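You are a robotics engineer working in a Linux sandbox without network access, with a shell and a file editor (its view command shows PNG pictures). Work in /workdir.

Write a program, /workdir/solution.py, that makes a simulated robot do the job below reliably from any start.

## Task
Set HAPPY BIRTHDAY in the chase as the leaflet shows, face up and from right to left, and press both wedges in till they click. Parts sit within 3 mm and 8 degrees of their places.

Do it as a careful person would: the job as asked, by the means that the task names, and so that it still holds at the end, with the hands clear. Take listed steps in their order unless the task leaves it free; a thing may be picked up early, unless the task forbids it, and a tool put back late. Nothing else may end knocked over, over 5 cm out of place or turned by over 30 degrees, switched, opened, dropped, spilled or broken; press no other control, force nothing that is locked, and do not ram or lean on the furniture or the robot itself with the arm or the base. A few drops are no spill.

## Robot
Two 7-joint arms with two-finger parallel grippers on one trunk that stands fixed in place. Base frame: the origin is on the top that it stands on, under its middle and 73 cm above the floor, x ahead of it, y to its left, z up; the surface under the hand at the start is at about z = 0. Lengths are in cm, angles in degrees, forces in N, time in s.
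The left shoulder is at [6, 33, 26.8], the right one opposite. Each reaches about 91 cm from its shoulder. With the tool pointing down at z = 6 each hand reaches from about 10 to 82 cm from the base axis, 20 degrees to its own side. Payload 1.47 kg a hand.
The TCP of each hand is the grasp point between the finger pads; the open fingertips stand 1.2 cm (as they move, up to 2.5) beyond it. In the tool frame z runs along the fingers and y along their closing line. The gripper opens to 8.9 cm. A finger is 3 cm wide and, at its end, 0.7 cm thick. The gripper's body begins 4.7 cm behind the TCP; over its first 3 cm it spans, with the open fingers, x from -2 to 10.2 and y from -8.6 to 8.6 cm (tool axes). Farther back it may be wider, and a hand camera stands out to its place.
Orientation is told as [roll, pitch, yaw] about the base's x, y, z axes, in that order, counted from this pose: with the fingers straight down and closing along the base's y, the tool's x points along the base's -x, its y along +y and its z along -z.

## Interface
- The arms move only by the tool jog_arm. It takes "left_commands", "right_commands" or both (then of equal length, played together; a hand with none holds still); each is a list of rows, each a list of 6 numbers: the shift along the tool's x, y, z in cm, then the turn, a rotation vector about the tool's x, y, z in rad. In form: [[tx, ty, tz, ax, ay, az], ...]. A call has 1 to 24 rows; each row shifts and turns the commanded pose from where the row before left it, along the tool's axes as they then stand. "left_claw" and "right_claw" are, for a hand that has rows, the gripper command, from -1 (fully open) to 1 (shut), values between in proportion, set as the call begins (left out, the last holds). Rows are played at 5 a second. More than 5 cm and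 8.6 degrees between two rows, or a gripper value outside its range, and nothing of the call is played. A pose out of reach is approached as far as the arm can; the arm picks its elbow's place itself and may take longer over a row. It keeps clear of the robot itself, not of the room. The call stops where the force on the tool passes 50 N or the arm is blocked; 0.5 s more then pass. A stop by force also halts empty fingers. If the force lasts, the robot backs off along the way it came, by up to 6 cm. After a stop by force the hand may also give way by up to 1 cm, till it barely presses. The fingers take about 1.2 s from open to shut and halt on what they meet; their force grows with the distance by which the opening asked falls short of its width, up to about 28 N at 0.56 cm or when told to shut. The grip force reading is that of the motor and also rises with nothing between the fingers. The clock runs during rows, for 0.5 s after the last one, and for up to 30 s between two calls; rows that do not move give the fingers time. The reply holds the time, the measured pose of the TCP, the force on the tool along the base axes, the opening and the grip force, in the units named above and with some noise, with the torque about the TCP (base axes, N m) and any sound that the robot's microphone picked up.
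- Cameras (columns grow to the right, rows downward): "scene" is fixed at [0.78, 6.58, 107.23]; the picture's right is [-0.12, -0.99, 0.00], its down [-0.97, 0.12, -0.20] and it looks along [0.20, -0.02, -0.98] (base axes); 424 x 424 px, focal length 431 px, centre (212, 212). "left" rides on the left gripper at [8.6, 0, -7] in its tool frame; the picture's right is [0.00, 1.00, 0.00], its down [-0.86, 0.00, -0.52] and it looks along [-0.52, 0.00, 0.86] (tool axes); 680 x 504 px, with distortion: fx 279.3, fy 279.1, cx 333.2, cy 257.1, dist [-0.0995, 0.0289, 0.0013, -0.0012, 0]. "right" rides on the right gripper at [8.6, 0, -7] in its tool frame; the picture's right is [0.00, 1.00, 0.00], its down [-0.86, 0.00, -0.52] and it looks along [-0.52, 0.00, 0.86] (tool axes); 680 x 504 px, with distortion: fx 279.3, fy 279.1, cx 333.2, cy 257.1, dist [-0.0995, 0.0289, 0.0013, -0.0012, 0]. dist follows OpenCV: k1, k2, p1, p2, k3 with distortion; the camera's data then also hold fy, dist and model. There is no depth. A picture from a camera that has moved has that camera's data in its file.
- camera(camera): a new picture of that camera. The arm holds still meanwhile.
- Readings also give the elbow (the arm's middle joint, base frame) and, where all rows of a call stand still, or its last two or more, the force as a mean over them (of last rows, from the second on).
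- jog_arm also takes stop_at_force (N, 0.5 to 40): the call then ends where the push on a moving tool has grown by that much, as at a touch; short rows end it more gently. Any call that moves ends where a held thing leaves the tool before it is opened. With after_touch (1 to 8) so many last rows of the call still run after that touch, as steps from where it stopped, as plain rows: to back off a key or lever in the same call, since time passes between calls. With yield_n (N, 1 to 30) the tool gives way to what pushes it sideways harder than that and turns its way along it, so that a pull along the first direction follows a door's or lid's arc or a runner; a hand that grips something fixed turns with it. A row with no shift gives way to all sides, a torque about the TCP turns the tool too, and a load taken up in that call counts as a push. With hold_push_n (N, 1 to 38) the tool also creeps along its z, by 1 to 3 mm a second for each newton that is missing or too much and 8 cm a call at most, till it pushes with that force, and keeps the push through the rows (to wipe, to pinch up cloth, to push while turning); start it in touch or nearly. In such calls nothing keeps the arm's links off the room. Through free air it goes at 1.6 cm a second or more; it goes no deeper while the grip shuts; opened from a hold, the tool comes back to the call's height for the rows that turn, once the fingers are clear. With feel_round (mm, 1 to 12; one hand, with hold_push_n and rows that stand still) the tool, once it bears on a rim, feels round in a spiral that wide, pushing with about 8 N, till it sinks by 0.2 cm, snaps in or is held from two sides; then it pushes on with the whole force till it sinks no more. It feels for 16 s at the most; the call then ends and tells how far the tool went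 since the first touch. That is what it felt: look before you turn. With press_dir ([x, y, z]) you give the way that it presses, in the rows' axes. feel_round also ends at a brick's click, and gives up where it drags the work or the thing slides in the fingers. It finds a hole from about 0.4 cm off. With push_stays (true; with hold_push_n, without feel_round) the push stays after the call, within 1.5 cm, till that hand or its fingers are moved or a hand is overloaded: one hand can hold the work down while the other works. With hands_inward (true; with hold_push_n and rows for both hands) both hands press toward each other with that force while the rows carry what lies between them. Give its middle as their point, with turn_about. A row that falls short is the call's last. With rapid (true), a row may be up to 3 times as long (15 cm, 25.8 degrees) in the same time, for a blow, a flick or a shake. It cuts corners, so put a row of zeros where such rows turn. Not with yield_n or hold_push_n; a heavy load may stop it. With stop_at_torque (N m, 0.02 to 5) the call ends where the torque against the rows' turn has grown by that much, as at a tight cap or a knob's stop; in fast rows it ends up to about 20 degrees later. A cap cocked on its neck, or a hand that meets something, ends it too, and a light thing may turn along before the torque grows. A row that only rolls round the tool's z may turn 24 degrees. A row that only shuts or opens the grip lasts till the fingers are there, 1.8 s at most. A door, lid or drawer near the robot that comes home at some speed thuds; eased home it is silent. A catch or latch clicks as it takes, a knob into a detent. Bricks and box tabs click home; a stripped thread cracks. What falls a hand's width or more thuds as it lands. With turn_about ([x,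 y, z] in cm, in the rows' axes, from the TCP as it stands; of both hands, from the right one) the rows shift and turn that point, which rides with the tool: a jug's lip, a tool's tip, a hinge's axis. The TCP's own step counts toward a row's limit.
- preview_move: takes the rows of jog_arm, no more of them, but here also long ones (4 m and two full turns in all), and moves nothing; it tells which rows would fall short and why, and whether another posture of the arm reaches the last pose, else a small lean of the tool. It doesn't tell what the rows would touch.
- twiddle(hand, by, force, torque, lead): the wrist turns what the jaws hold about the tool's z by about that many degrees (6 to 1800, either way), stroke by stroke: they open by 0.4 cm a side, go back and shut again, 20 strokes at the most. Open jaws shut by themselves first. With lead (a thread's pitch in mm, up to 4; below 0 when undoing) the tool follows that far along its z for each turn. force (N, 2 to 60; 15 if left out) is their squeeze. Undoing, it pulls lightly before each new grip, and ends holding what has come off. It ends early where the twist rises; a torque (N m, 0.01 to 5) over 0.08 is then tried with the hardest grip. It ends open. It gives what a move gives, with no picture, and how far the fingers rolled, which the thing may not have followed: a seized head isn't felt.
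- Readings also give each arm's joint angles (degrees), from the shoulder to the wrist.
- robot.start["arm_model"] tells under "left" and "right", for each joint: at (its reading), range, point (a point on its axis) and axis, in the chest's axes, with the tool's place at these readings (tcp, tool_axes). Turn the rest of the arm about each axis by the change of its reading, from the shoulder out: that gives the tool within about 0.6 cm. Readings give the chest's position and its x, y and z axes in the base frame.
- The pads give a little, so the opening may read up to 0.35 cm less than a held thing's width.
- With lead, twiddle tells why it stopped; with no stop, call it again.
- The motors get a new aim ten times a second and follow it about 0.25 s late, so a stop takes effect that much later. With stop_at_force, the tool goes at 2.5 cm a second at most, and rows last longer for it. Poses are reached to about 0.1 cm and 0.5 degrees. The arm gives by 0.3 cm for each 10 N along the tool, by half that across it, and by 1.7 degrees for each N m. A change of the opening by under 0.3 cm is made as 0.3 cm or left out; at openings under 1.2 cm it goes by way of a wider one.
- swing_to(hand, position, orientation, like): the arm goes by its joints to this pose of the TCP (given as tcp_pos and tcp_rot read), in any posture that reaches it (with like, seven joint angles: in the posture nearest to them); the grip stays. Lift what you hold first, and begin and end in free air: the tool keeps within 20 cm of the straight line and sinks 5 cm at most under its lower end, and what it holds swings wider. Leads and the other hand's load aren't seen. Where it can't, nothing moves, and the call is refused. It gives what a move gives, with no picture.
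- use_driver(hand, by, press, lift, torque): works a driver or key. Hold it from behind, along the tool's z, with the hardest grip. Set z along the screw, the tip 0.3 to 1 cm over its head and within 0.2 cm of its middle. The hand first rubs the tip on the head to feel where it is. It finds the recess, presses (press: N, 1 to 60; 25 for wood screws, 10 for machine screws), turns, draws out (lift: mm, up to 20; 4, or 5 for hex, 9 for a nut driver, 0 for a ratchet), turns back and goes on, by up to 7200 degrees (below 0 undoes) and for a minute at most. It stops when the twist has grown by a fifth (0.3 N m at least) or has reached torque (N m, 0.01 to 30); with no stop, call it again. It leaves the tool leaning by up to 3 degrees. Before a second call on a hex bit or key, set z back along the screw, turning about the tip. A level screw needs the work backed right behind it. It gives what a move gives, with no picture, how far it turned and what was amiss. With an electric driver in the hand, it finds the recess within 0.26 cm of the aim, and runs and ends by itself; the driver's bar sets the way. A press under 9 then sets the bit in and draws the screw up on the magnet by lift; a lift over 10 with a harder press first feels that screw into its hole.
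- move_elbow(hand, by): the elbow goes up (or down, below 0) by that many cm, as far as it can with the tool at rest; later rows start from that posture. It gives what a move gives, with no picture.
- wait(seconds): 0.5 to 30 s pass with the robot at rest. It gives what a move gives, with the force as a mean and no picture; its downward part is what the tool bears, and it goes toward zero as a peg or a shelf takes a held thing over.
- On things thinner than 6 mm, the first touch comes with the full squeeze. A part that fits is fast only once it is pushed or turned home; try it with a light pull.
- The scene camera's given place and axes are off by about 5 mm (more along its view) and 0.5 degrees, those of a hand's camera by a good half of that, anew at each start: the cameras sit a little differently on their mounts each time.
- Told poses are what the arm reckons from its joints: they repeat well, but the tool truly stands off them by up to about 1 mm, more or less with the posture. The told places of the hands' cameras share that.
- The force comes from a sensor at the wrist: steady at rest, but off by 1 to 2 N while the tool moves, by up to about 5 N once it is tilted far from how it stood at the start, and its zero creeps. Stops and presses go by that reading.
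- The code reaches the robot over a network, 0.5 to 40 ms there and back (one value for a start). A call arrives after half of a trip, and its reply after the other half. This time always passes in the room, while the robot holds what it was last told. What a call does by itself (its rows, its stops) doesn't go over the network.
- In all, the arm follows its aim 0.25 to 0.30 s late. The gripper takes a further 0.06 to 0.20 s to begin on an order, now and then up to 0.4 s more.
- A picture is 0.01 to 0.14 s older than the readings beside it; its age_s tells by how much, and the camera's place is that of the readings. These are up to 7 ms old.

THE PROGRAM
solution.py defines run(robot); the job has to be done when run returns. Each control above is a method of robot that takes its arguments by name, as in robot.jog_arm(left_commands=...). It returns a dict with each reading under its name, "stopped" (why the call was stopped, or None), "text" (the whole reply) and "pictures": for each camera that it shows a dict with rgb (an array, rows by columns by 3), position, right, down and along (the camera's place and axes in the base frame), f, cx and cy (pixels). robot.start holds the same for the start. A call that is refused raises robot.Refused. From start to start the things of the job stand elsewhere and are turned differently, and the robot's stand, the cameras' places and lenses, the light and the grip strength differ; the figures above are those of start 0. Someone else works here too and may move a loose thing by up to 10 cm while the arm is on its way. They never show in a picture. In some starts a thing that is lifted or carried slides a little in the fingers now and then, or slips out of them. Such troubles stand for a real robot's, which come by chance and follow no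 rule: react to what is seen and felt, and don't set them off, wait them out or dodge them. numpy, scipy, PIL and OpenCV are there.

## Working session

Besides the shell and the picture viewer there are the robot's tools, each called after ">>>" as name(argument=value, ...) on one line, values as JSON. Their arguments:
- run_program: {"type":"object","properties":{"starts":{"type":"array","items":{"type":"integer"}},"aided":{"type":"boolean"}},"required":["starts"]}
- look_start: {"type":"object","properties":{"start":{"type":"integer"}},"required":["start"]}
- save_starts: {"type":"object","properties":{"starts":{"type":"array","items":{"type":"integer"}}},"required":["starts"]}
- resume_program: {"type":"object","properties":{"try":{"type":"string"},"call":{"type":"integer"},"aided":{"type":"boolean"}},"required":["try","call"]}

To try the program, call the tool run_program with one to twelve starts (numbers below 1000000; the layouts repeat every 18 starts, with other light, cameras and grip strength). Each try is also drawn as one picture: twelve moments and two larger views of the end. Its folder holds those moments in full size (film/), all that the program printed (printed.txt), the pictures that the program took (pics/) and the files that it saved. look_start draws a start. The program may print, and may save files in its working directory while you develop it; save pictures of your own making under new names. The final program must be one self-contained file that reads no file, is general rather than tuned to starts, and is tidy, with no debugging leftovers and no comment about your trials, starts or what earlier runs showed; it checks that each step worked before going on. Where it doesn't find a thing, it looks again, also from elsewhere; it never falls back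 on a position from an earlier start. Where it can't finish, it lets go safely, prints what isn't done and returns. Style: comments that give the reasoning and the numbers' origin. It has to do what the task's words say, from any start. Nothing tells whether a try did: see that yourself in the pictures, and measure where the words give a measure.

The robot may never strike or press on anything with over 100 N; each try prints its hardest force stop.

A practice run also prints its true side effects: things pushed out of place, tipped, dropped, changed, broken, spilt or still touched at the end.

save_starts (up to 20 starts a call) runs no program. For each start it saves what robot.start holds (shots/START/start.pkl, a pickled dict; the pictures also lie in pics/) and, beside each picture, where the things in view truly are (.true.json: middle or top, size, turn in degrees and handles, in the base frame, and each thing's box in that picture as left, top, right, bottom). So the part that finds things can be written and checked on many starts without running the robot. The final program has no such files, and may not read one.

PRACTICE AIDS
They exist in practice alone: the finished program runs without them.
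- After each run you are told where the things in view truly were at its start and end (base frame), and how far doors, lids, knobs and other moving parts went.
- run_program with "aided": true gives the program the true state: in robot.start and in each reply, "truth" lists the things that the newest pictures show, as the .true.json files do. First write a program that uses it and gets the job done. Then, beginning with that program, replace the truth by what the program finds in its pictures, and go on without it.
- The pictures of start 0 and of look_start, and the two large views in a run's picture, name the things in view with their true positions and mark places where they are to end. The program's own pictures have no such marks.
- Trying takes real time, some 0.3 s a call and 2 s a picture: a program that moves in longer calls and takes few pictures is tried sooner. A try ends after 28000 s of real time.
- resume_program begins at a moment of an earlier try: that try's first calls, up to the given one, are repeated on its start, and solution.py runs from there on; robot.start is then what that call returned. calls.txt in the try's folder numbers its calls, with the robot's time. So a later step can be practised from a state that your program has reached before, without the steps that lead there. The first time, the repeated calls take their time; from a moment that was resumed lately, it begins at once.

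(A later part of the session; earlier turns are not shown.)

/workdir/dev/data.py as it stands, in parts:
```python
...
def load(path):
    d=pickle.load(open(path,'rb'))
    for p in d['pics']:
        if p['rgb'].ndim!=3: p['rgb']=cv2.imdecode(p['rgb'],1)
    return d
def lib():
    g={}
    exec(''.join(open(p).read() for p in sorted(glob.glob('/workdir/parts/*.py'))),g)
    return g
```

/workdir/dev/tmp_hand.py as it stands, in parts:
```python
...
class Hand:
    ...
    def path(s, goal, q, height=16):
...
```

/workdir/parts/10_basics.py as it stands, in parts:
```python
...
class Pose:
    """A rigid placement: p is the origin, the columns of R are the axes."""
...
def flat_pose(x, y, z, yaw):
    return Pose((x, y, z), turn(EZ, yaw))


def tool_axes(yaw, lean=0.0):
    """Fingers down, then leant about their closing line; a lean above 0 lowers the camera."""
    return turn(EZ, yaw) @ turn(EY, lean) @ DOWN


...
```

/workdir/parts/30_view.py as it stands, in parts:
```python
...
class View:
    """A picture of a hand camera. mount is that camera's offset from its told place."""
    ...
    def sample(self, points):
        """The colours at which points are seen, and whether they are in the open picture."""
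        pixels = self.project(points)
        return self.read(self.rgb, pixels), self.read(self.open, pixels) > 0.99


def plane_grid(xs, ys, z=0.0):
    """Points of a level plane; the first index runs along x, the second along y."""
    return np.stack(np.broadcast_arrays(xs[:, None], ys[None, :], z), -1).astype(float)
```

```bash
cd /workdir; cat parts/40_room.py parts/50_hand.py
```

```text
# ---------------------------------------------------------------- the room

MAT_TOP = 0.9                           # measured by touch; the table is z = 0
MAT_HALF = np.array([15.0, 37.0])


class Box:
    """An obstacle."""

    def __init__(self, pose, half):
        self.pose, self.half = pose, np.array(half, float)

    @staticmethod
    def spanning(frame, low, high):
        low, high = np.array(low, float), np.array(high, float)
        return Box(frame @ Pose((low + high) / 2), (high - low) / 2)

    def distance(self, points):
        """Distance of points from the box, below 0 inside."""
        d = abs(self.pose.local(points)) - self.half
        return np.linalg.norm(np.maximum(d, 0), axis=-1) + np.minimum(d.max(-1), 0)


def furniture(mat):
    """What stands round the mat, measured in pictures and with about 1 cm to spare."""
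    leaflet = mat @ Pose((MAT_HALF[0] + 1.6, 0, 0), turn(EY, -51))
    return [Box.spanning(leaflet, (0, -23, -25), (32, 23, 0)),
            Box.spanning(mat, (-5.7, -62, 0), (23, -MAT_HALF[1] - 2.0, 10)),    # the two bins
            Box.spanning(mat, (-4.4, MAT_HALF[1] + 3.2, 0), (21, 62, 10)),
            Box.spanning(mat, (-150, -150, 0), (150, -61, 200)),                # the two walls
            Box.spanning(mat, (37, -150, 0), (150, 150, 200))]


# The mast of the scene camera between the arms, and the plate that it stands on.
MAST = [Box.spanning(Pose(), (-8, -4.8, 0), (4.8, 4.8, 110)),
        Box.spanning(Pose(), (-8, -3, 10), (9.5, 3, 15))]


def finger_points(gap):
    """Points on both fingers (tool frame), closer together than any part is thin."""
    half, tip = gap / 2, fingertip(gap)
    plate = itertools.product(np.linspace(-1.55, 1.55, 5), (half, half + 0.72), tip - np.arange(4))
    rib = itertools.product((-1, 0, 1), (half + 1.35,), (tip - 0.85, tip - 2, tip - 3.2))
    points = np.array([*plate, *rib])
    return np.r_[points, points * (1, -1, 1)]


def hand_balls(gap):
    """Balls (x, y, z, radius) round the linkage, the gripper's body, the camera and the wrist."""
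    half, tip = gap / 2, fingertip(gap)
    side = np.array([(0, half + 0.9, tip - 4.4, 1.3), (0, half + 2.6, tip - 5.8, 1.3),
                     (0, min(half + 4, 7.4), tip - 7, 1.3), (0, 2.5, -6.8, 3.0), (0, 1.5, -11, 3.7)])
    middle = [(0, 0, -6.8, 3.0), (-3.9, 0, -9.8, 2.3), (9.3, 0, -8.1, 2.1), (6, 0, -10.5, 1.0),
              (0, 0, -16, 4.4), (0, 0, -20.5, 4.2), (0, 0, -25, 4.2)]
    return np.r_[side, side * (1, -1, 1, 1), middle]


def arm_balls(chain, q):
    """Balls round the upper arm and the forearm, for rows of joint angles."""
    joints = chain.forward(q)[0]
    balls = [np.c_[joints[:, a] + share * (joints[:, b] - joints[:, a]), np.full(len(q), radius)]
             for a, b, share, radius in ((1, 3, 0.35, 9), (1, 3, 0.7, 8), (3, 4, 0, 10), (3, 4, 0.3, 9),
                                         (3, 4, 0.55, 7), (3, 4, 0.8, 7), (3, 4, 1, 7))]
    return np.stack(balls, 1)


def placed(poses, balls):
    """Balls (or points) of the tool frame in the base frame, once for each pose."""
    centres = np.array([pose(balls[:, :3]) for pose in poses])
    radii = balls[:, 3] if balls.shape[1] > 3 else 0.0
    return np.concatenate([centres, np.zeros(centres.shape[:2])[..., None] + np.c_[radii]], 2)


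def clearance(balls, boxes):
    """The least distance from the boxes and the table, for each row of balls."""
    least = balls[..., 2] - balls[..., 3]
    for box in boxes:
        least = np.minimum(least, box.distance(balls[..., :3]) - balls[..., 3])
    return least.min(-1)


def find_mat(views):
    """The cutting mat: the rectangle of its size that is greenest against its surroundings."""
    best = (-np.inf, None)
    xs, ys, step = np.arange(-5, 75, 0.4), np.arange(-90, 90, 0.4), 0.4
    inner = tuple(int(n) // 2 * 2 + 1 for n in 2 * MAT_HALF[::-1] / step)
    outer = (inner[0] + 10, inner[1] + 10)
    for yaw in np.arange(-30, 30.1, 1.5):
        points = flat_pose(0, 0, MAT_TOP, yaw)(plane_grid(xs, ys))
        total, count = np.zeros((2, len(xs), len(ys)), np.float32)
        for view in views:
            rgb, seen = view.sample(points)
            green = np.log((rgb[..., 1] + 5) / (rgb[..., 0] + 5))
            total += seen * np.clip(green - np.median(green[seen]), -0.3, 0.3)
            count += seen
        green = total / np.maximum(count, 1)
        inside, around = (cv2.boxFilter(green, -1, size, normalize=False) for size in (inner, outer))
        # The 2 cm rim counts threefold, which makes the peak sharp.
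        score = inside - 3 * (around - inside)
        i, j = np.unravel_index(score.argmax(), score.shape)
        if score[i, j] > best[0]:
            best = (score[i, j], flat_pose(*points[i, j, :2], 0, yaw))
    return best[1]


# ---------------------------------------------------------------- moving one hand

class Trouble(Exception):
    """A step did not work; the caller tries it another way or gives up safely."""


class Hand:
    """One arm with its gripper and camera. world holds the readings and the obstacles."""

    def __init__(self, world, name):
        self.world, self.robot, self.name = world, world.robot, name
        start = self.robot.start
        chest = Pose(start["chest position"], np.array(start["chest axes"]).T)
        self.chain = Chain(start["arm_model"][name], chest)
        self.aim = self.pose            # the commanded pose, which rows start from
        self.mount = np.zeros(6)        # the camera's offset from its told place
        self.load = np.zeros((0, 3))    # corners of the part that it holds (tool frame)
        self.other = None
        self.parked = False

    def reading(self, key):
        return self.world.readings[f"{self.name}_{key}"]

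    @property
    def pose(self):
        angles = Rotation.from_euler("xyz", self.reading("tcp_rot"), degrees=True)
        return Pose(self.reading("tcp_pos"), angles.as_matrix() @ DOWN)

    @property
    def joints(self):
        return np.array(self.reading("joint angles"), float)

    @property
    def gap(self):
        return float(self.reading("finger_gap"))

    @property
    def force(self):
        return np.array(self.reading("ft_force"), float)

    def look(self):
        picture = self.robot.camera(camera=self.name)["pictures"][self.name]
        return View(picture, self.gap, self.mount)

    # ---- planning

    def room_for(self, poses, q, gap, skip=()):
        """Clearance in cm of the fingers, and of the rest of the arm, at each pose."""
        boxes = self.world.obstacles(skip)
        fingers = placed(poses, np.r_[finger_points(gap), self.load])
        hand, arm = placed(poses, hand_balls(gap)), arm_balls(self.chain, q)
        mine = np.concatenate([hand, arm], 1)
        theirs = np.r_[placed([self.other.pose], hand_balls(self.other.gap))[0],
                       arm_balls(self.other.chain, self.other.joints[None])[0],
                       [(*self.other.chain.shoulder, 7.5)]]
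        apart = np.linalg.norm(mine[:, :, None, :3] - theirs[:, :3], axis=3) - mine[:, :, None, 3] - theirs[:, 3]
        rest = np.minimum(clearance(mine, boxes), apart.min((1, 2)))
        # Both arms stand on columns of 4.5 cm radius; the robot itself keeps 2 to 3 cm off them.
        both = np.concatenate([fingers, hand], 1)
        for shoulder in (self.chain.shoulder, self.other.chain.shoulder):
            off = both[..., :3] - shoulder
            off[..., 2] = np.maximum(off[..., 2], 0)
            rest = np.minimum(rest, (np.linalg.norm(off, axis=2) - both[..., 3]).min(1) - 7.0)
        return clearance(fingers, boxes), rest

    def postures(self, poses):
        """Joint angles for each pose, with the elbow as upright as the limits allow, and a
        cost: 0 for an easy posture, infinite where there is none."""
        best, cost = np.zeros((len(poses), 7)), np.full(len(poses), np.inf)
        for swivel in (0, 25, -25, 50, -50):
            todo = np.flatnonzero(cost > 0.5)
            if len(todo):
                q, margin = self.chain.inverse([poses[i] for i in todo], swivel)
                price = abs(swivel) / 50 + np.maximum(0, 14 - margin) / 8
                # An almost straight elbow can't follow small corrections.
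                price[(margin < 4) | (q[:, 3] < 28)] = np.inf
                better = price < cost[todo]
                best[todo[better]], cost[todo[better]] = q[better], price[better]
        return best, cost

    # ---- straight moves

    def rows(self, path, step):
        rows, at = [], self.aim
        for goal in path:
            d, start = at.offset_to(goal), at
            # Just under the limits of 5 cm and 8.6 degrees a row.
            n = int(max(1, np.ceil(np.linalg.norm(d[:3]) / step), np.ceil(np.linalg.norm(d[3:]) / 8.4)))
            for k in range(1, n + 1):
                there = start.nudged(d * k / n)
                row = at.offset_to(there)
                rows.append([*row[:3].tolist(), *np.radians(row[3:]).tolist()])
                at = there
        return rows

    def can_follow(self, *path):
        rows = self.rows(path, 4.0)[:24]
        return "fall short" not in self.robot.preview_move(**{f"{self.name}_commands": rows})["text"]

    def move(self, *path, step=4.0, gap=None, **options):
        """Straight lines through the poses. Tells whether the robot stopped on the way."""
        rows, start = self.rows(path, step), self.aim
        if gap is not None:
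            options[f"{self.name}_claw"] = float(np.clip(1 - gap / 4.45, -1, 1))
        self.parked = False
        for i in range(0, len(rows), 24):
            self.world.note(self.robot.jog_arm(**{f"{self.name}_commands": rows[i:i + 24]}, **options))
            if self.world.readings["stopped"]:
                self.aim = self._stopped_on([start, *path])
                return True
        self._arrived(path[-1])
        return False

    def _stopped_on(self, path):
        """After a stop the commanded pose lies on the path, as far along as the tool got."""
        spots = [a.nudged(a.offset_to(b) * share) for a, b in zip(path, path[1:])
                 for share in np.linspace(0, 1, 200)]
        here = self.pose
        spot = min(spots, key=lambda spot: np.linalg.norm(spot.p - here.p))
        off = spot.offset_to(here)
        on_line = "row's line" in self.world.readings["stopped"]
        return spot if on_line and np.linalg.norm(off[:3]) < 0.4 and np.linalg.norm(off[3:]) < 1 else here

    def _arrived(self, goal):
        off = goal.offset_to(self.pose)
        # Poses are met to 0.1 cm and 0.5 degrees; far more than that, and the arm fell short.
        self.aim = goal if np.linalg.norm(off[:3]) < 1.2 and np.linalg.norm(off[3:]) < 3 else self.pose

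    def grip(self, gap):
        self.move(self.aim, gap=gap)

    # ---- long moves

    def swing(self, pose, q):
        angles = Rotation.from_matrix(pose.R @ DOWN).as_euler("xyz", degrees=True)
        try:
            self.world.note(self.robot.swing_to(hand=self.name, position=pose.p.tolist(),
                                                orientation=angles.tolist(), like=q.tolist()))
        except self.robot.Refused as refusal:
            raise Trouble(f"the {self.name} arm has no way there ({refusal})") from refusal
        self.parked = False
        self._arrived(pose)
        if self.aim is not pose:
            raise Trouble(f"the {self.name} arm was held up on its way")

    def clear_between(self, *postures):
        """Whether swings through these postures keep clear; a swing runs evenly in the joints."""
        q = np.concatenate([np.linspace(a, b, 20) for a, b in zip(postures, postures[1:])])
        poses = [Pose(p, R) for p, R in zip(*self.chain.forward(q)[2:])]
        fingers, rest = self.room_for(poses, q, self.gap)
        # The ends were checked by whoever chose them; the way between needs more room.
        return (fingers.min() > min(2.0, fingers[0] - 0.3, fingers[-1] - 0.3)
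                and rest.min() > min(1.0, rest[0] - 0.3, rest[-1] - 0.3))

    @staticmethod
    def raised(pose, height):
        """The pose drawn back along its fingers, or straight up where they lean far, to a height."""
        way = unit(-pose.R[:, 2] + EZ)
        return pose.shifted(way * max(0.0, height - pose.p[2]) / way[2])

    def travel(self, goal, q):
        """To a pose in free air, in the posture q: up, across by the joints, and down."""
        d = self.aim.offset_to(goal)
        if abs(q - self.joints).max() < 25 and np.linalg.norm(d[:3]) < 12:
            poses = [self.aim.nudged(d * share) for share in np.linspace(0.1, 1, 10)]
            fingers, rest = self.room_for(poses, np.linspace(self.joints, q, 10), self.gap)
            if min(fingers.min(), rest.min()) > 0.8:
                return self.arrive(goal)
        for height, via in itertools.product((13, 19, 27), (False, True)):
            up, over = self.raised(self.aim, height), self.raised(goal, height)
            ends, margin = self.chain.inverse([up, over], seed=[self.joints, q])
            between = [np.array([(ends[0, 0] + ends[1, 0]) / 2, -10, 0, 115, 0, 70, ends[1, 6]])] * via
            if margin.min() > 0 and self.clear_between(ends[0], *between, ends[1]):
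                if up.p[2] > self.aim.p[2] + 0.01:
                    self.arrive(up)
                for posture in between:
                    self.swing(self.pose_at(posture), posture)
                self.swing(over, ends[1])
                return self.arrive(goal) if over.p[2] > goal.p[2] + 0.01 else None
        raise Trouble(f"the {self.name} arm finds no clear way")

    def arrive(self, goal):
        if self.move(goal) or np.linalg.norm(self.pose.p - goal.p) > 0.5:
            raise Trouble(f"the {self.name} hand did not get where it was sent")

    def pose_at(self, q):
        return Pose(*(value[0] for value in self.chain.forward(q[None])[2:]))

    def park(self):
        """High over its own column's side of the table, the camera looking straight down."""
        if not self.parked:
            pose = Pose(self.chain.shoulder * (1, 0.9, 0) + (22, 0, 48), tool_axes(180, 20))
            self.travel(pose, self.postures([pose])[0][0])
            self.parked = True
```

```bash
cd /workdir; cat dev/collect.py dev/data.py dev/build.py dev/chasefit.py dev/geo.py
```

```text
import pickle
np.set_printoptions(precision=1, suppress=True, linewidth=160)
class World:
    def __init__(s, robot):
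        s.robot = robot; s.readings = robot.start; s.mat = None; s.pics = []
        s.hands = [Hand(s, 'left'), Hand(s, 'right')]
        s.hands[0].other, s.hands[1].other = s.hands[::-1]
    def note(s, r): s.readings = r
    def obstacles(s, skip=()):
        low = [Box.spanning(Pose(), (-20, -90, 0), (90, 90, 3.6))]
        return MAST + low + (furniture(s.mat) if s.mat else [])
def look(w, h, tag):
    rep = w.robot.camera(camera=h.name); p = rep['pictures'][h.name]
    p.update(tag=tag, hand=h.name, gap=h.gap, truth=rep.get('truth')); w.pics.append(p)
    return View(p, h.gap, h.mount)
def view(w, target, opts, tag, hands=None):
    best = None
    for h in hands or w.hands:
        poses = []; pen = []
        for yaw, lean, dist, c in opts:
            R = tool_axes(yaw, lean); poses.append(Pose(np.array(target) - R @ CAMERA.R[:, 2]*dist - R @ CAMERA.p, R)); pen.append(c)
        q, cost = h.postures(poses)
        f, r = h.room_for(poses, q, h.gap)
        if not h.other.parked: r = np.maximum(r, np.where(r < -1e9, 0, r))
        cost = cost + pen + abs(q - h.joints).max(1)/200 + np.where((f > 1) & (r > 1), 0, np.inf) + (1.0 if h.parked and not h.other.parked else 0)
        i = cost.argmin()
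        if np.isfinite(cost[i]) and (best is None or cost[i] < best[0]): best = (cost[i], h, poses[i], q[i])
    if best is None: print('no view', tag); return
    _, h, pose, q = best
    try:
        h.other.park(); h.travel(pose, q)
    except Trouble as e: print('trouble', tag, e); return
    return look(w, h, tag)
def run(robot):
    w = World(robot); L, R = w.hands
    vs = [View(robot.start['pictures'][h.name], h.gap, h.mount) for h in w.hands]; w.mat = find_mat(vs); print('mat', w.mat.p)
    for h in w.hands: h.park()
    for h in w.hands: vs.append(look(w, h, 'over'))
    w.mat = find_mat(vs); print('mat', w.mat.p, bearing(w.mat.R[:, 0]))
    for h, ys in ((R, (-27, -6)), (L, (27, 6))):
        h.grip(0)
        for k, y in enumerate(ys):
            for x in ((5, -19) if k == 0 else (-19, 5)):
                t = w.mat((x, y, 0))
                view(w, t, [(yaw, lean, d, abs(lean-20)/20 + (d-28)/8) for yaw in (0, 180) for lean in (31, 20, 10) for d in (28, 34, 40)], 'survey', [h] if k == 0 and x > 0 else None)
    for h in w.hands: h.move(h.aim, gap=4.5)
    things = {}
    for p in w.pics:
        for t in p['truth']: things[(t['name'], tuple(t['centre']))] = t
    ts = sorted([t for t in things.values() if 'chase' not in t['name']], key=lambda t: -t['centre'][1])
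    rng = np.random.default_rng(int(abs(ts[0]['centre'][1])*10))
    for t in ts:
        c = t['centre']
        if 'wedge' in t['name'] or ('block' in t['name'] and t['tilt'] > 0):
            for y0 in (0, 120, 240)[:2 if 'wedge' in t['name'] else 3]:
                view(w, c, [(y0+dy, lean, d, abs(dy)/20 + abs(lean+5)/20 + (d-15)/5) for dy in (0, 20, -20, 40, -40) for lean in (-5, 10, -20) for d in (15, 19, 24)], 'around ' + t['name'])
        elif 'bar' in t['name'] or c[2] < 1.5 or rng.random() < 0.45:
            view(w, c, [(t['yaw']+dy, lean, d, abs(lean)/10 + (d-15)/3) for dy in (0, 180) for lean in (0, -25, 15) for d in (15, 19, 24)], 'close ' + t['name'])
    for h in w.hands: h.park()
    for p in w.pics: p['rgb'] = cv2.imencode('.png', p['rgb'])[1]
    pickle.dump(dict(pics=w.pics, mat=(w.mat.p, w.mat.R)), open('pics.pkl', 'wb'))
import pickle, glob, numpy as np, cv2
def load(path):
    d=pickle.load(open(path,'rb'))
    for p in d['pics']:
        if p['rgb'].ndim!=3: p['rgb']=cv2.imdecode(p['rgb'],1)
    return d
def lib():
    g={}
    exec(''.join(open(p).read() for p in sorted(glob.glob('/workdir/parts/*.py'))),g)
    return g
import sys,glob
parts=sorted(glob.glob('/workdir/parts/*.py'))
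extra=sys.argv[1:]
open('/workdir/solution.py','w').write(''.join(open(p).read() for p in parts)+''.join('\n\n'+open(p).read() for p in extra))
from geo import *
P=[p for p in pickle.load(open('runs/004_start0/pics.pkl','rb')) if p['tag'].startswith('chase')]
names=dict(x=30.4,y=-0.1,yaw=-104,Lx=10.4,Ly=5.1,top=2.9,ix0=-8.5,ix1=8.5,iy0=-3.55,iy1=3.55,nx0=-9.3,nx1=9.3,ny=0.85,fl=2.0,lx=4.15,ly0=-4.85,ly1=-3.85,rx=-7.1,ry=0.88,d0=0,d1=0,d2=0,d3=0,d4=0,d5=0)
K=list(names); x0=np.array(list(names.values()),float)
def segs(m):
    g=type('G',(),m); S=[]; T=g.top
    def add(a,b,n=None,tag=''): S.append((a,b,n,tag))
    for s in (-1,1):
        add((-g.Lx,s*g.Ly,T),(g.Lx,s*g.Ly,T),(0,-s,0),'outer_y%d'%s); add((s*g.Lx,-g.Ly,T),(s*g.Lx,g.Ly,T),(-s,0,0),'outer_x%d'%s)
        iy=g.iy1 if s>0 else g.iy0; ix=g.ix1 if s>0 else g.ix0; nx=g.nx1 if s>0 else g.nx0
        add((-8,iy,T),(8,iy,T),None,'in_y%d'%s)
        for t in (-1,1):
            add((ix,t*1.0,T),(ix,t*3.3,T),None,'in_x%d'%s); add((s*8.7,t*g.ny,T),(s*10.2,t*g.ny,T),None,'notch_y')
        add((nx,-.7,T),(nx,.7,T),None,'notch_x%d'%s)
        add((s*g.lx,g.ly0,T),(s*g.lx,g.ly1,T),None,'lab_x')
        add((g.rx,s*1.1,g.fl),(g.rx,s*2.8,g.fl),None,'red_x'); add((-7.9,s*g.ry,g.fl),(-7.2,s*g.ry,g.fl),None,'red_y')
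    add((-g.lx,g.ly0,T),(g.lx,g.ly0,T),None,'lab_y0'); add((-g.lx,g.ly1,T),(g.lx,g.ly1,T),None,'lab_y1')
    return S
N=[max(3,int(np.linalg.norm(np.subtract(a,b))/0.2)) for a,b,_,_ in segs(names)]
tags=np.concatenate([[s[3]]*n for s,n in zip(segs(names),N)])
def pts(x):
    m=dict(zip(K,x)); R=Rot.from_euler('z',m['yaw'],degrees=True).as_matrix(); A=[];D=[];Nn=[]
    for (a,b,n,_),k in zip(segs(m),N):
        a=np.array(a,float);b=np.array(b,float); t=(np.arange(k)+1)/(k+1)
        A.append(a+t[:,None]*(b-a)); D.append(np.tile((b-a)/np.linalg.norm(b-a),(k,1))); Nn.append(np.tile(n if n else (0,0,1),(k,1)))
    return np.vstack(A)@R.T+[m['x'],m['y'],0],np.vstack(D)@R.T,np.vstack(Nn)@R.T
x=np.concatenate([x0,np.zeros(3*len(P))])
def cam(x,i):
    q=corrected(P[i],x[len(K)-6:len(K)]); q['position']=q['position']+x[len(K)+3*i:len(K)+3*i+3]; return q
for r in (8,6,4,3,2,2,1.5):
    obs=[]
    A,D,Nn=pts(x)
    for i,p in enumerate(P):
        q=cam(x,i); uv=project(q,A); t=project(q,A+0.05*D)-uv; t/=np.linalg.norm(t,axis=1,keepdims=True); n=t[:,::-1]*[1,-1]
        img=p['rgb'].astype(np.float32); off,g=find_edges(img,uv,n,r)
        ok=(((q['position']-A)*Nn).sum(1)>0)&(uv[:,1]>5)&(uv[:,0]>5)&(uv[:,0]<675)&((uv[:,1]<300)|((abs(uv[:,0]-333)<90)&(uv[:,1]<440)))&(g>6)&((A-q['position'])@q['along']>3)
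        obs.append((ok,(uv+off[:,None]*n)[ok],n[ok]))
    def res(x,prior=True):
        A=pts(x)[0]; o=[((project(cam(x,i),A[ok])-e)*n).sum(1) for i,(ok,e,n) in enumerate(obs)]
        if not prior: return o
        fixed=[(x[K.index(k)]-names[k])*(300 if r>3 else 1) for k in K[3:-6]]+[(x[K.index('top')]-2.9)*100]
        return np.concatenate(o+[np.array(fixed),x[len(K):]*60,x[len(K)-6:len(K)]*3])
    x=least_squares(res,x,loss='soft_l1',f_scale=0.4 if r<4 else 2,max_nfev=12).x
o=np.concatenate(res(x,False)); tg=np.concatenate([tags[ok] for ok,_,_ in obs])
print(dict(zip(K,np.round(x,3).tolist()))); print(np.round(x[len(K):].reshape(-1,3),3)); print({str(t):(int((tg==t).sum()),round(float(np.median(abs(o[tg==t]))),2)) for t in sorted(set(tg))})
np.save('tmp/d0.npy',x[len(K)-6:len(K)])
R=Rot.from_euler('z',x[2],degrees=True).as_matrix()
im=ortho(cam(x,0),[x[0],x[1],2.9],R[:,0],R[:,1],22,11,0.016)
cv2.imwrite('tmp/a.png',im[:,:,::-1])
import sys; sys.path.insert(0,'/workdir/dev')
from base import *
from scipy.optimize import least_squares
def corrected(pic, d):
    A = np.stack([pic['right'], pic['down'], pic['along']], 1)
    u,_,vt=np.linalg.svd(A); A=u@vt
    B = A @ Rot.from_rotvec(np.radians(d[3:6])).as_matrix()
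    q = dict(pic); q['position'] = pic['position'] + A @ d[:3]; q['right'], q['down'], q['along'] = B.T
    return q
def sample(img, uv):
    uv=np.asarray(uv,np.float32); sh=uv.shape[:-1]; m=uv.reshape(-1,2); n=len(m); w=1024; pad=(-n)%w
    m=np.vstack([m,np.zeros((pad,2),np.float32)]).reshape(-1,w,2)
    o=cv2.remap(img,m[...,0],m[...,1],cv2.INTER_CUBIC,borderMode=cv2.BORDER_REPLICATE)
    return o.reshape(-1,*img.shape[2:])[:n].reshape(*sh,*img.shape[2:])
def find_edges(img, uv, nrm, r):
    t=np.arange(-r-1,r+1.01,0.25); tan=nrm[:,::-1]*[1,-1]
    pr=sum(sample(img,uv[:,None]+t[None,:,None]*nrm[:,None]+k*tan[:,None]) for k in (-1,0,1))/3
    g=np.linalg.norm(pr[:,4:]-pr[:,:-4],axis=2); t=t[2:-2]
    i=(g[:,1:-1]*np.exp(-0.5*(t[1:-1]/r)**2)).argmax(1)+1; k=np.arange(len(i))
    a,b,c=g[k,i-1],g[k,i],g[k,i+1]
    off=t[i]+0.25*np.clip(0.5*(a-c)/np.minimum(a-2*b+c,-1e-6),-1,1)
    return off,b
def ortho(pic, O, ex, ey, w, h, res):
    xs=(np.arange(int(w/res))+.5)*res-w/2; ys=h/2-(np.arange(int(h/res))+.5)*res
    P=np.asarray(O,float)+xs[None,:,None]*np.asarray(ex,float)+ys[:,None,None]*np.asarray(ey,float)
    uv=project(pic,P).astype(np.float32)
    return cv2.remap(pic['rgb'],uv[...,0],uv[...,1],cv2.INTER_CUBIC)
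```

```bash
cd /workdir; cat dev/base.py | head -60; python3 -c "
import sys; sys.path.insert(0,'dev')
from data import *
d=load('runs/009_start7/pics.pkl')
for i,p in enumerate(d['pics']): print(i,p['tag'],p['hand'],round(p['gap'],1),len(p['truth']))
print(d['pics'][-1]['truth'][:3]); print(d['pics'][0].keys())
"
```

```text
import numpy as np, cv2, pickle
from scipy.spatial.transform import Rotation as Rot
R0 = np.diag([-1.0, 1.0, -1.0])
def rpy(r=0, p=0, y=0):
    return Rot.from_euler('xyz', [r, p, y], degrees=True).as_matrix() @ R0
def to_rpy(R):
    return Rot.from_matrix(R @ R0).as_euler('xyz', degrees=True)
def project(pic, P):
    P = np.asarray(P, float) - pic['position']
    z = P @ pic['along']; x = P @ pic['right'] / z; y = P @ pic['down'] / z
    if 'dist' in pic:
        k1, k2, p1, p2, k3 = pic['dist']; r2 = x*x + y*y; g = 1 + k1*r2 + k2*r2*r2 + k3*r2**3
        x, y = x*g + 2*p1*x*y + p2*(r2 + 2*x*x), y*g + p1*(r2 + 2*y*y) + 2*p2*x*y
    return np.stack([pic['cx'] + pic['f']*x, pic['cy'] + pic.get('fy', pic['f'])*y], -1)
def rays(pic, uv):
    uv = np.asarray(uv, float).reshape(-1, 1, 2)
    K = np.array([[pic['f'], 0, pic['cx']], [0, pic.get('fy', pic['f']), pic['cy']], [0, 0, 1]])
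    n = cv2.undistortPointsIter(uv, K, np.asarray(pic.get('dist', np.zeros(5)), float), None, None, (3, 30, 1e-9)).reshape(-1, 2)
    return n[:, :1]*pic['right'] + n[:, 1:]*pic['down'] + pic['along']
def on_z(pic, uv, z):
    d = rays(pic, uv); t = (z - pic['position'][2]) / d[:, 2]
    return pic['position'] + d*t[:, None]
def tri(obs):
    A = np.zeros((3, 3)); b = np.zeros(3)
    for pic, uv in obs:
        d = rays(pic, uv)[0]; d /= np.linalg.norm(d); M = np.eye(3) - np.outer(d, d); A += M; b += M @ pic['position']
    return np.linalg.solve(A, b)
class Bot:
    def __init__(s, robot):
        s.r = robot; s.last = robot.start; s.pics = []
    def pose(s, h):
        return np.array(s.last[h + '_tcp_pos'], float), rpy(*s.last[h + '_tcp_rot'])
    def rows(s, p0, Ra, p1, Rb, step=4.5, astep=8):
        rv = Rot.from_matrix(Ra.T @ Rb).as_rotvec()
        n = int(max(1, np.ceil(np.linalg.norm(p1 - p0)/step), np.ceil(np.degrees(np.linalg.norm(rv))/astep)))
        out = []; R = Ra; dR = Rot.from_rotvec(rv/n).as_matrix()
        for i in range(n):
            out.append([float(v) for v in (*(R.T @ (p1 - p0)/n), *(rv/n))]); R = R @ dR
        return out
    def jog(s, h, rows, claw=None, **kw):
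        for i in range(0, len(rows), 24):
            a = {h + '_commands': rows[i:i+24]}
            if claw is not None: a[h + '_claw'] = claw
            s.last = s.r.jog_arm(**a, **kw)
            if s.last['stopped']: print('STOPPED', s.last['stopped']); break
        return s.last
    def go(s, h, p, R, claw=None, step=4.5, **kw):
        p0, Ra = s.pose(h)
        s.jog(h, s.rows(p0, Ra, np.array(p, float), R, step), claw, **kw)
        p1, Rb = s.pose(h)
        print('go', h, np.round(p, 2), 'err', np.round(p1 - p, 2), np.round(np.degrees(Rot.from_matrix(Rb @ R.T).as_rotvec()), 1), 't', s.last['time'], s.last[h + '_joint angles'], s.last[h + '_ft_force'], s.last[h + '_finger_gap'])
    def look(s, h, tag=''):
        rep = s.r.camera(camera=h); p = rep['pictures'][h]; p['tag'] = tag; p['hand'] = h
        if h != 'scene': p['tcp'] = s.pose(h); p['gap'] = s.last[h + '_finger_gap']
        p['truth'] = rep.get('truth')
        s.pics.append(p); return p
    def view(s, h, target, dist, R, tag=''):
        along = R @ np.array([-0.517, 0, 0.856])
        cam = np.array(target, float) - along*dist
        s.go(h, cam - R @ np.array([8.6, 0, -7]), R)
0 over left 8.9 16
1 over right 8.9 16
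2 survey right 0.0 16
3 survey right 0.0 16
4 survey right 0.0 16
5 survey right 0.0 16
6 survey left 0.0 16
7 survey left 0.0 16
8 survey left 0.0 16
9 survey left 0.0 16
10 close letter y block left 4.5 16
11 close letter b block left 4.5 16
12 close letter h block left 4.5 16
13 close star block left 4.5 16
14 close letter a block left 4.5 16
15 close star block left 4.5 16
16 around letter t block right 4.5 16
17 around letter t block right 4.5 16
18 around letter t block right 4.5 16
19 close spacing bar right 4.5 16
20 around letter r block right 4.5 16
21 around letter r block right 4.5 16
22 close letter a block right 4.5 16
[{'name': 'type chase', 'centre': [29.5, -12.0, 1.9], 'size': [20.8, 10.2, 2.0], 'yaw': -90.0, 'tilt': 0, 'foot_top_z': [0.9, 2.9]}, {'name': 'spacing bar', 'centre': [37.3, -20.3, 1.6], 'size': [18.3, 1.6, 1.4], 'yaw': 88.0, 'tilt': 0, 'foot_top_z': [0.9, 2.3]}, {'name': 'star block', 'centre': [46.1, -18.7, 2.1], 'size': [2.6, 2.6, 2.3], 'yaw': 100.0, 'tilt': 0, 'foot_top_z': [0.9, 3.2]}]
dict_keys(['position', 'right', 'down', 'along', 'f', 'cx', 'cy', 'fy', 'dist', 'model', 'age_s', 'rgb', 'tag', 'hand', 'gap', 'truth'])
```

View /workdir/start0/pics/000_scene.png

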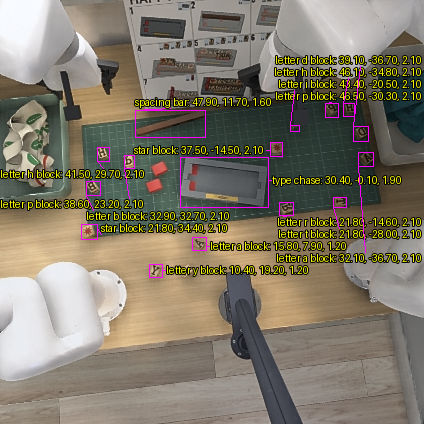

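```bash
cd /workdir; cat > dev/sheet.py <<'E'
import sys; sys.path.insert(0,'/workdir/dev')
from data import *
def sheet(ims, cols, path='/workdir/tmp/a.png', bgr=False):
    h=max(i.shape[0] for i in ims); w=max(i.shape[1] for i in ims)
    rows=-(-len(ims)//cols); S=np.zeros((rows*h,cols*w,3),np.uint8)
    for k,i in enumerate(ims):
        i=np.clip(i,0,255).astype(np.uint8)
        if i.ndim==2: i=np.dstack([i]*3)
        S[k//cols*h:k//cols*h+i.shape[0],k%cols*w:k%cols*w+i.shape[1]]=i
    cv2.imwrite(path,S if bgr else S[:,:,::-1])
if __name__=='__main__':
    d=load(sys.argv[1]); sheet([d['pics'][int(i)]['rgb'] for i in sys.argv[2:]],2)
E
python3 dev/sheet.py runs/009_start7/pics.pkl 1 3 11 17
```

```text
(no output)
```

View /workdir/tmp/a.png

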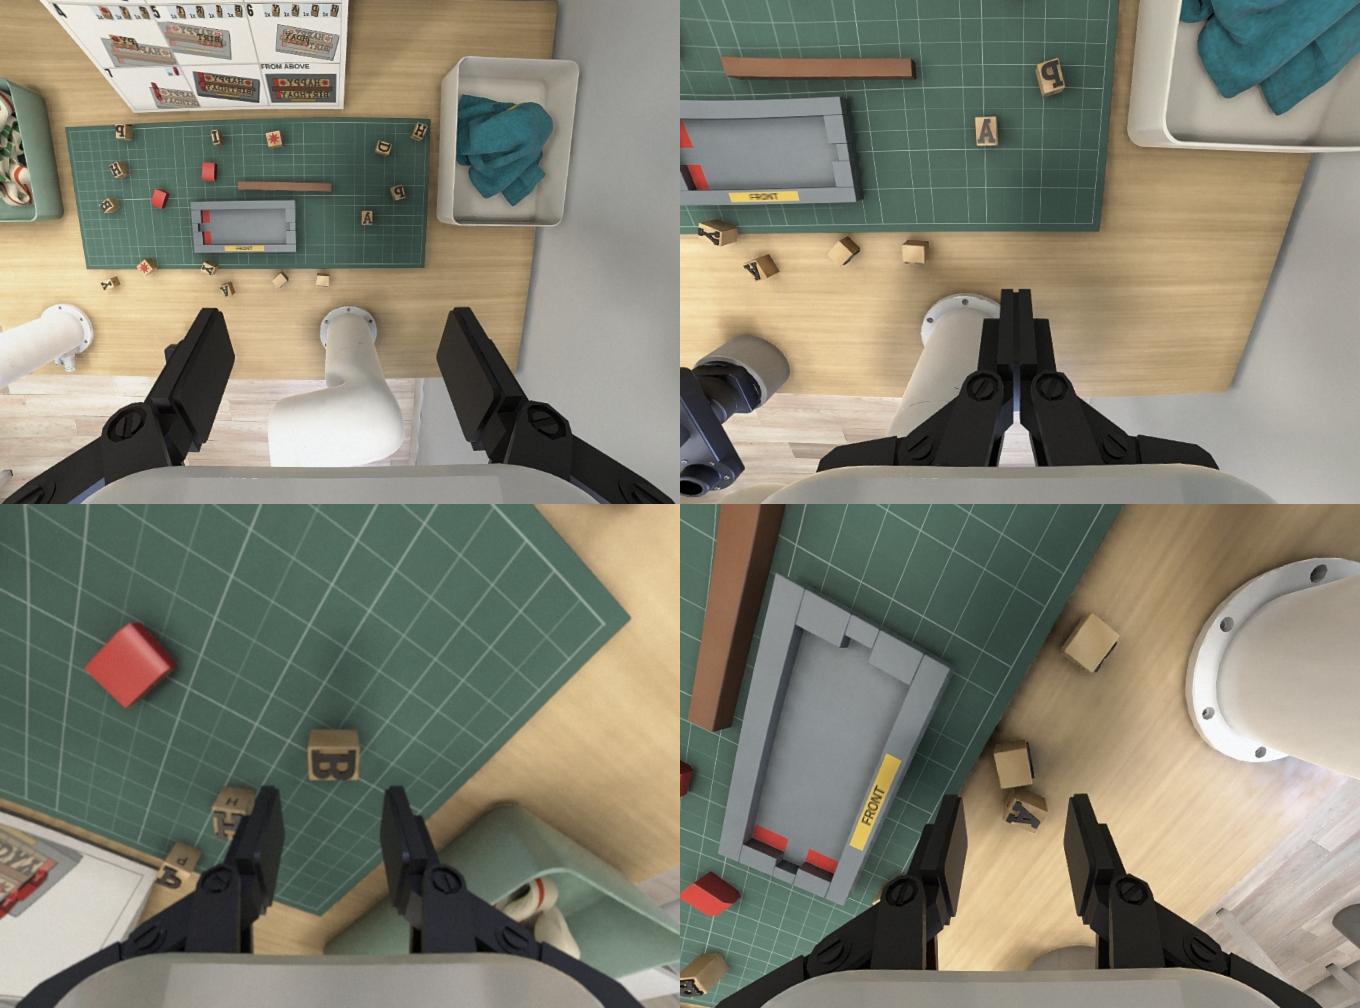

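```bash
cd /workdir; sed -i 's/a lean above 0 lowers the camera/a lean above 0 raises the camera/' parts/10_basics.py
cat > dev/t_col.py <<'E'
import sys; sys.path.insert(0,'/workdir/dev')
from data import *
globals().update(lib())
np.set_printoptions(precision=2,suppress=True,linewidth=200)
for f in sorted(glob.glob('runs/00[89]*/pics.pkl')):
    d=load(f); mat=Pose(*d['mat'])
    for p in d['pics'][:2]:
        v=View(p,p['gap'],np.zeros(6)); out=[]
        def col(P):
            rgb,seen=v.sample(np.array(P,float).reshape(-1,3)); 
            if not seen.any(): return 'x'
            c=np.median(rgb[seen],0); return '%3d %5.2f %5.2f'%(c[1],np.log((c[0]+5)/(c[1]+5)),np.log((c[1]+5)/(c[2]+5)))
        out.append('mat '+col(mat(plane_grid(np.arange(-14,14,1.),np.arange(-35,35,1.),.9))))
        out.append('tab '+col(mat(plane_grid(np.arange(-20,-17,1.),np.arange(-35,35,1.),0))))
        for name in ('chase','bar','wedge','star'):
            for t in p['truth']:
                if name in t['name']:
                    T=flat_pose(*t['centre'][:2],t['foot_top_z'][1],t['yaw'])
                    P={'chase':[(x,4.3,0) for x in range(-8,9)],'bar':[(x,0,0) for x in range(-8,9)],'wedge':[(0,0,0)],'star':[(1,1,-.15),(-1,1,-.15),(1,-1,-.15),(-1,-1,-.15)]}[name]
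                    out.append(name+' '+col(T(P))); break
        print(f[9:16].ljust(8),p['hand'][0],' | '.join(out))
E
python3 dev/t_col.py
```

```text
start13  l mat  84 -0.18  0.16 | tab 155  0.20  0.33 | chase 103  0.04  0.02 | bar  76  0.37  0.27 | star  73  0.12  0.31
start13  r mat  90 -0.18  0.15 | tab 161  0.18  0.30 | chase 123  0.01  0.03 | bar  85  0.36  0.29 | star  76  0.07  0.25
start2/  l mat  72 -0.12  0.16 | tab 146  0.20  0.34 | chase  99 -0.00  0.03 | bar  58  0.40  0.40 | star  89  0.23  0.37
start2/  r mat 103 -0.15  0.17 | tab 201  0.18  0.32 | chase 148  0.01  0.04 | bar  95  0.33  0.26 | star 107  0.24  0.35
start10  l mat  75 -0.15  0.15 | tab 140  0.18  0.30 | chase  98 -0.01  0.00 | bar  60  0.39  0.31 | star 106  0.24  0.33
start10  r mat 116 -0.20  0.13 | tab 203  0.11  0.27 | chase 154 -0.05  0.01 | bar 109  0.24  0.22 | star 138  0.17  0.30
start12  l mat  80 -0.21  0.10 | tab 145  0.14  0.27 | chase 105 -0.05 -0.03 | bar  64  0.33  0.30 | star  94  0.16  0.24
start12  r mat  90 -0.24  0.10 | tab 172  0.14  0.23 | chase 134 -0.04 -0.03 | bar  84  0.26  0.20 | star  90  0.08  0.22
start14  l mat  88 -0.10  0.19 | tab 160  0.23  0.37 | chase 114  0.04  0.05 | bar  96  0.38  0.31 | star 105  0.31  0.41
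start14  r mat 108 -0.08  0.19 | tab 190  0.19  0.33 | chase 150  0.03  0.07 | bar 125  0.34  0.33 | star 165  0.19  0.28
start17  l mat  77 -0.15  0.09 | tab 150  0.16  0.26 | chase 107 -0.04 -0.05 | bar  74  0.27  0.21 | star  76  0.14  0.22
start17  r mat 121 -0.12  0.10 | tab 216  0.12  0.25 | chase 168 -0.01 -0.03 | bar 113  0.32  0.24 | star 138  0.19  0.26
start3/  l mat  60 -0.10  0.16 | tab 117  0.25  0.35 | chase  76  0.02  0.02 | bar  65  0.43  0.37 | star  86  0.22  0.32
start3/  r mat  89 -0.12  0.23 | tab 184  0.23  0.37 | chase 127  0.04  0.10 | bar 100  0.45  0.44 | star  86  0.37  0.41
start4/  l mat  52 -0.21  0.15 | tab 102  0.17  0.31 | chase  71 -0.03 -0.01 | bar  48  0.34  0.33 | star  56  0.10  0.28
start4/  r mat  84 -0.20  0.14 | tab 160  0.17  0.27 | chase 119 -0.01  0.00 | bar  82  0.32  0.25 | star  89  0.16  0.29
start5/  l mat  63 -0.16  0.14 | tab 127  0.18  0.31 | chase  85 -0.01  0.01 | bar  55  0.36  0.35 | star  65  0.28  0.37
start5/  r mat  85 -0.17  0.14 | tab 169  0.18  0.28 | chase 130  0.01  0.01 | bar  85  0.27  0.23 | star  87  0.09  0.25
start6/  l mat  90 -0.18  0.14 | tab 157  0.18  0.26 | chase 120 -0.02  0.01 | bar  89  0.34  0.26 | star  60  0.43  0.25
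start6/  r mat 104 -0.18  0.17 | tab 176  0.14  0.25 | chase 149  0.00  0.03 | bar 104  0.33  0.28 | star 128  0.18  0.31
start7/  l mat  80 -0.20  0.12 | tab 134  0.15  0.29 | chase 103 -0.04 -0.02 | bar  68  0.30  0.25 | star  95  0.20  0.27
start7/  r mat 103 -0.21  0.13 | tab 176  0.13  0.24 | chase 143 -0.04 -0.01 | bar 108  0.26  0.21 | star 182  0.14  0.24
start9/  l mat  70 -0.24 -0.01 | tab 142  0.07  0.17 | chase  97 -0.14 -0.15 | bar  74  0.22  0.10 | star  53  0.02  0.14
start9/  r mat  93 -0.17  0.07 | tab 174  0.14  0.20 | chase 132 -0.05 -0.07 | bar  99  0.26  0.15 | star 103  0.16  0.20
```

```bash
cd /workdir; python3 - <<'E'
import sys; sys.path.insert(0,'/workdir/dev')
from data import *
from sheet import sheet
d=load('runs/009_start7/pics.pkl')
T={}
for p in d['pics']:
    for t in p['truth']: T[(t['name'],tuple(t['centre']))]=t
for t in T.values(): print(t)
print(d['pics'][11]['rgb'][100,300], d['pics'][11]['rgb'][150,130], d['pics'][1]['rgb'][240,330])
import glob
for f in sorted(glob.glob('runs/00[89]*/pics.pkl')):
    d=load(f); print(f, [ (i,p['tag'].replace('letter ','').replace(' block','')) for i,p in enumerate(d['pics']) if 'around' in p['tag']])
E
```

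```text
{'name': 'type chase', 'centre': [29.5, -12.0, 1.9], 'size': [20.8, 10.2, 2.0], 'yaw': -90.0, 'tilt': 0, 'foot_top_z': [0.9, 2.9]}
{'name': 'spacing bar', 'centre': [37.3, -20.3, 1.6], 'size': [18.3, 1.6, 1.4], 'yaw': 88.0, 'tilt': 0, 'foot_top_z': [0.9, 2.3]}
{'name': 'star block', 'centre': [46.1, -18.7, 2.1], 'size': [2.6, 2.6, 2.3], 'yaw': 100.0, 'tilt': 0, 'foot_top_z': [0.9, 3.2]}
{'name': 'letter h block', 'centre': [41.3, 13.3, 2.1], 'size': [2.0, 2.6, 2.3], 'yaw': -67.0, 'tilt': 0, 'foot_top_z': [0.9, 3.2]}
{'name': 'letter a block', 'centre': [16.1, -7.2, 1.2], 'size': [2.0, 2.6, 2.3], 'yaw': 107.0, 'tilt': 0, 'foot_top_z': [0.0, 2.3]}
{'name': 'letter p block', 'centre': [48.6, 11.5, 2.1], 'size': [2.0, 2.6, 2.3], 'yaw': -95.0, 'tilt': 0, 'foot_top_z': [0.9, 3.2]}
{'name': 'letter p block', 'centre': [36.0, -42.5, 2.1], 'size': [2.0, 2.6, 2.3], 'yaw': -73.0, 'tilt': 0, 'foot_top_z': [0.9, 3.2]}
{'name': 'letter y block', 'centre': [17.4, 19.5, 1.2], 'size': [2.0, 2.6, 2.3], 'yaw': 20.0, 'tilt': 0, 'foot_top_z': [0.0, 2.3]}
{'name': 'star block', 'centre': [21.3, 9.6, 2.1], 'size': [2.6, 2.6, 2.3], 'yaw': 127.0, 'tilt': 0, 'foot_top_z': [0.9, 3.2]}
{'name': 'letter b block', 'centre': [34.3, 16.3, 2.1], 'size': [2.0, 2.6, 2.3], 'yaw': -148.0, 'tilt': 0, 'foot_top_z': [0.9, 3.2]}
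{'name': 'letter i block', 'centre': [46.7, -7.5, 2.1], 'size': [1.3, 2.6, 2.3], 'yaw': -80.0, 'tilt': 0, 'foot_top_z': [0.9, 3.2]}
{'name': 'letter r block', 'centre': [18.1, -27.5, 1.0], 'size': [2.0, 2.6, 2.3], 'yaw': -4.0, 'tilt': 90, 'foot_top_z': [0.0, 2.0]}
{'name': 'letter t block', 'centre': [18.2, -18.7, 1.0], 'size': [2.0, 2.6, 2.3], 'yaw': 40.0, 'tilt': 90, 'foot_top_z': [0.0, 2.0]}
{'name': 'letter h block', 'centre': [47.6, -46.3, 2.1], 'size': [2.0, 2.6, 2.3], 'yaw': 68.0, 'tilt': 0, 'foot_top_z': [0.9, 3.2]}
{'name': 'letter d block', 'centre': [44.4, -39.4, 2.1], 'size': [2.0, 2.6, 2.3], 'yaw': -15.0, 'tilt': 0, 'foot_top_z': [0.9, 3.2]}
{'name': 'letter a block', 'centre': [31.1, -36.4, 2.1], 'size': [2.0, 2.6, 2.3], 'yaw': -89.0, 'tilt': 0, 'foot_top_z': [0.9, 3.2]}
{'name': 'letter a block', 'centre': [15.8, -16.0, 1.2], 'size': [2.0, 2.6, 2.3], 'yaw': 93.0, 'tilt': 0, 'foot_top_z': [0.0, 2.3]}
[ 82 106  93] [194  92  84] [75 98 89]
runs/008_start13/pics.pkl [(12, 'around a'), (13, 'around a'), (14, 'around a')]
runs/008_start2/pics.pkl [(10, 'around p'), (11, 'around p'), (12, 'around p'), (13, 'around y'), (14, 'around y')]
runs/009_start10/pics.pkl [(15, 'around locking wedge'), (16, 'around locking wedge')]
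runs/009_start12/pics.pkl []
runs/009_start14/pics.pkl [(10, 'around star'), (11, 'around star'), (12, 'around star'), (19, 'around r'), (20, 'around r')]
runs/009_start17/pics.pkl [(11, 'around y'), (12, 'around y')]
runs/009_start3/pics.pkl []
runs/009_start4/pics.pkl [(14, 'around a'), (15, 'around a'), (16, 'around a')]
runs/009_start5/pics.pkl [(17, 'around t'), (18, 'around t')]
runs/009_start6/pics.pkl [(14, 'around a'), (15, 'around a'), (16, 'around a')]
runs/009_start7/pics.pkl [(16, 'around t'), (17, 'around t'), (18, 'around t'), (20, 'around r'), (21, 'around r')]
runs/009_start9/pics.pkl [(13, 'around a'), (14, 'around a'), (15, 'around a')]
```

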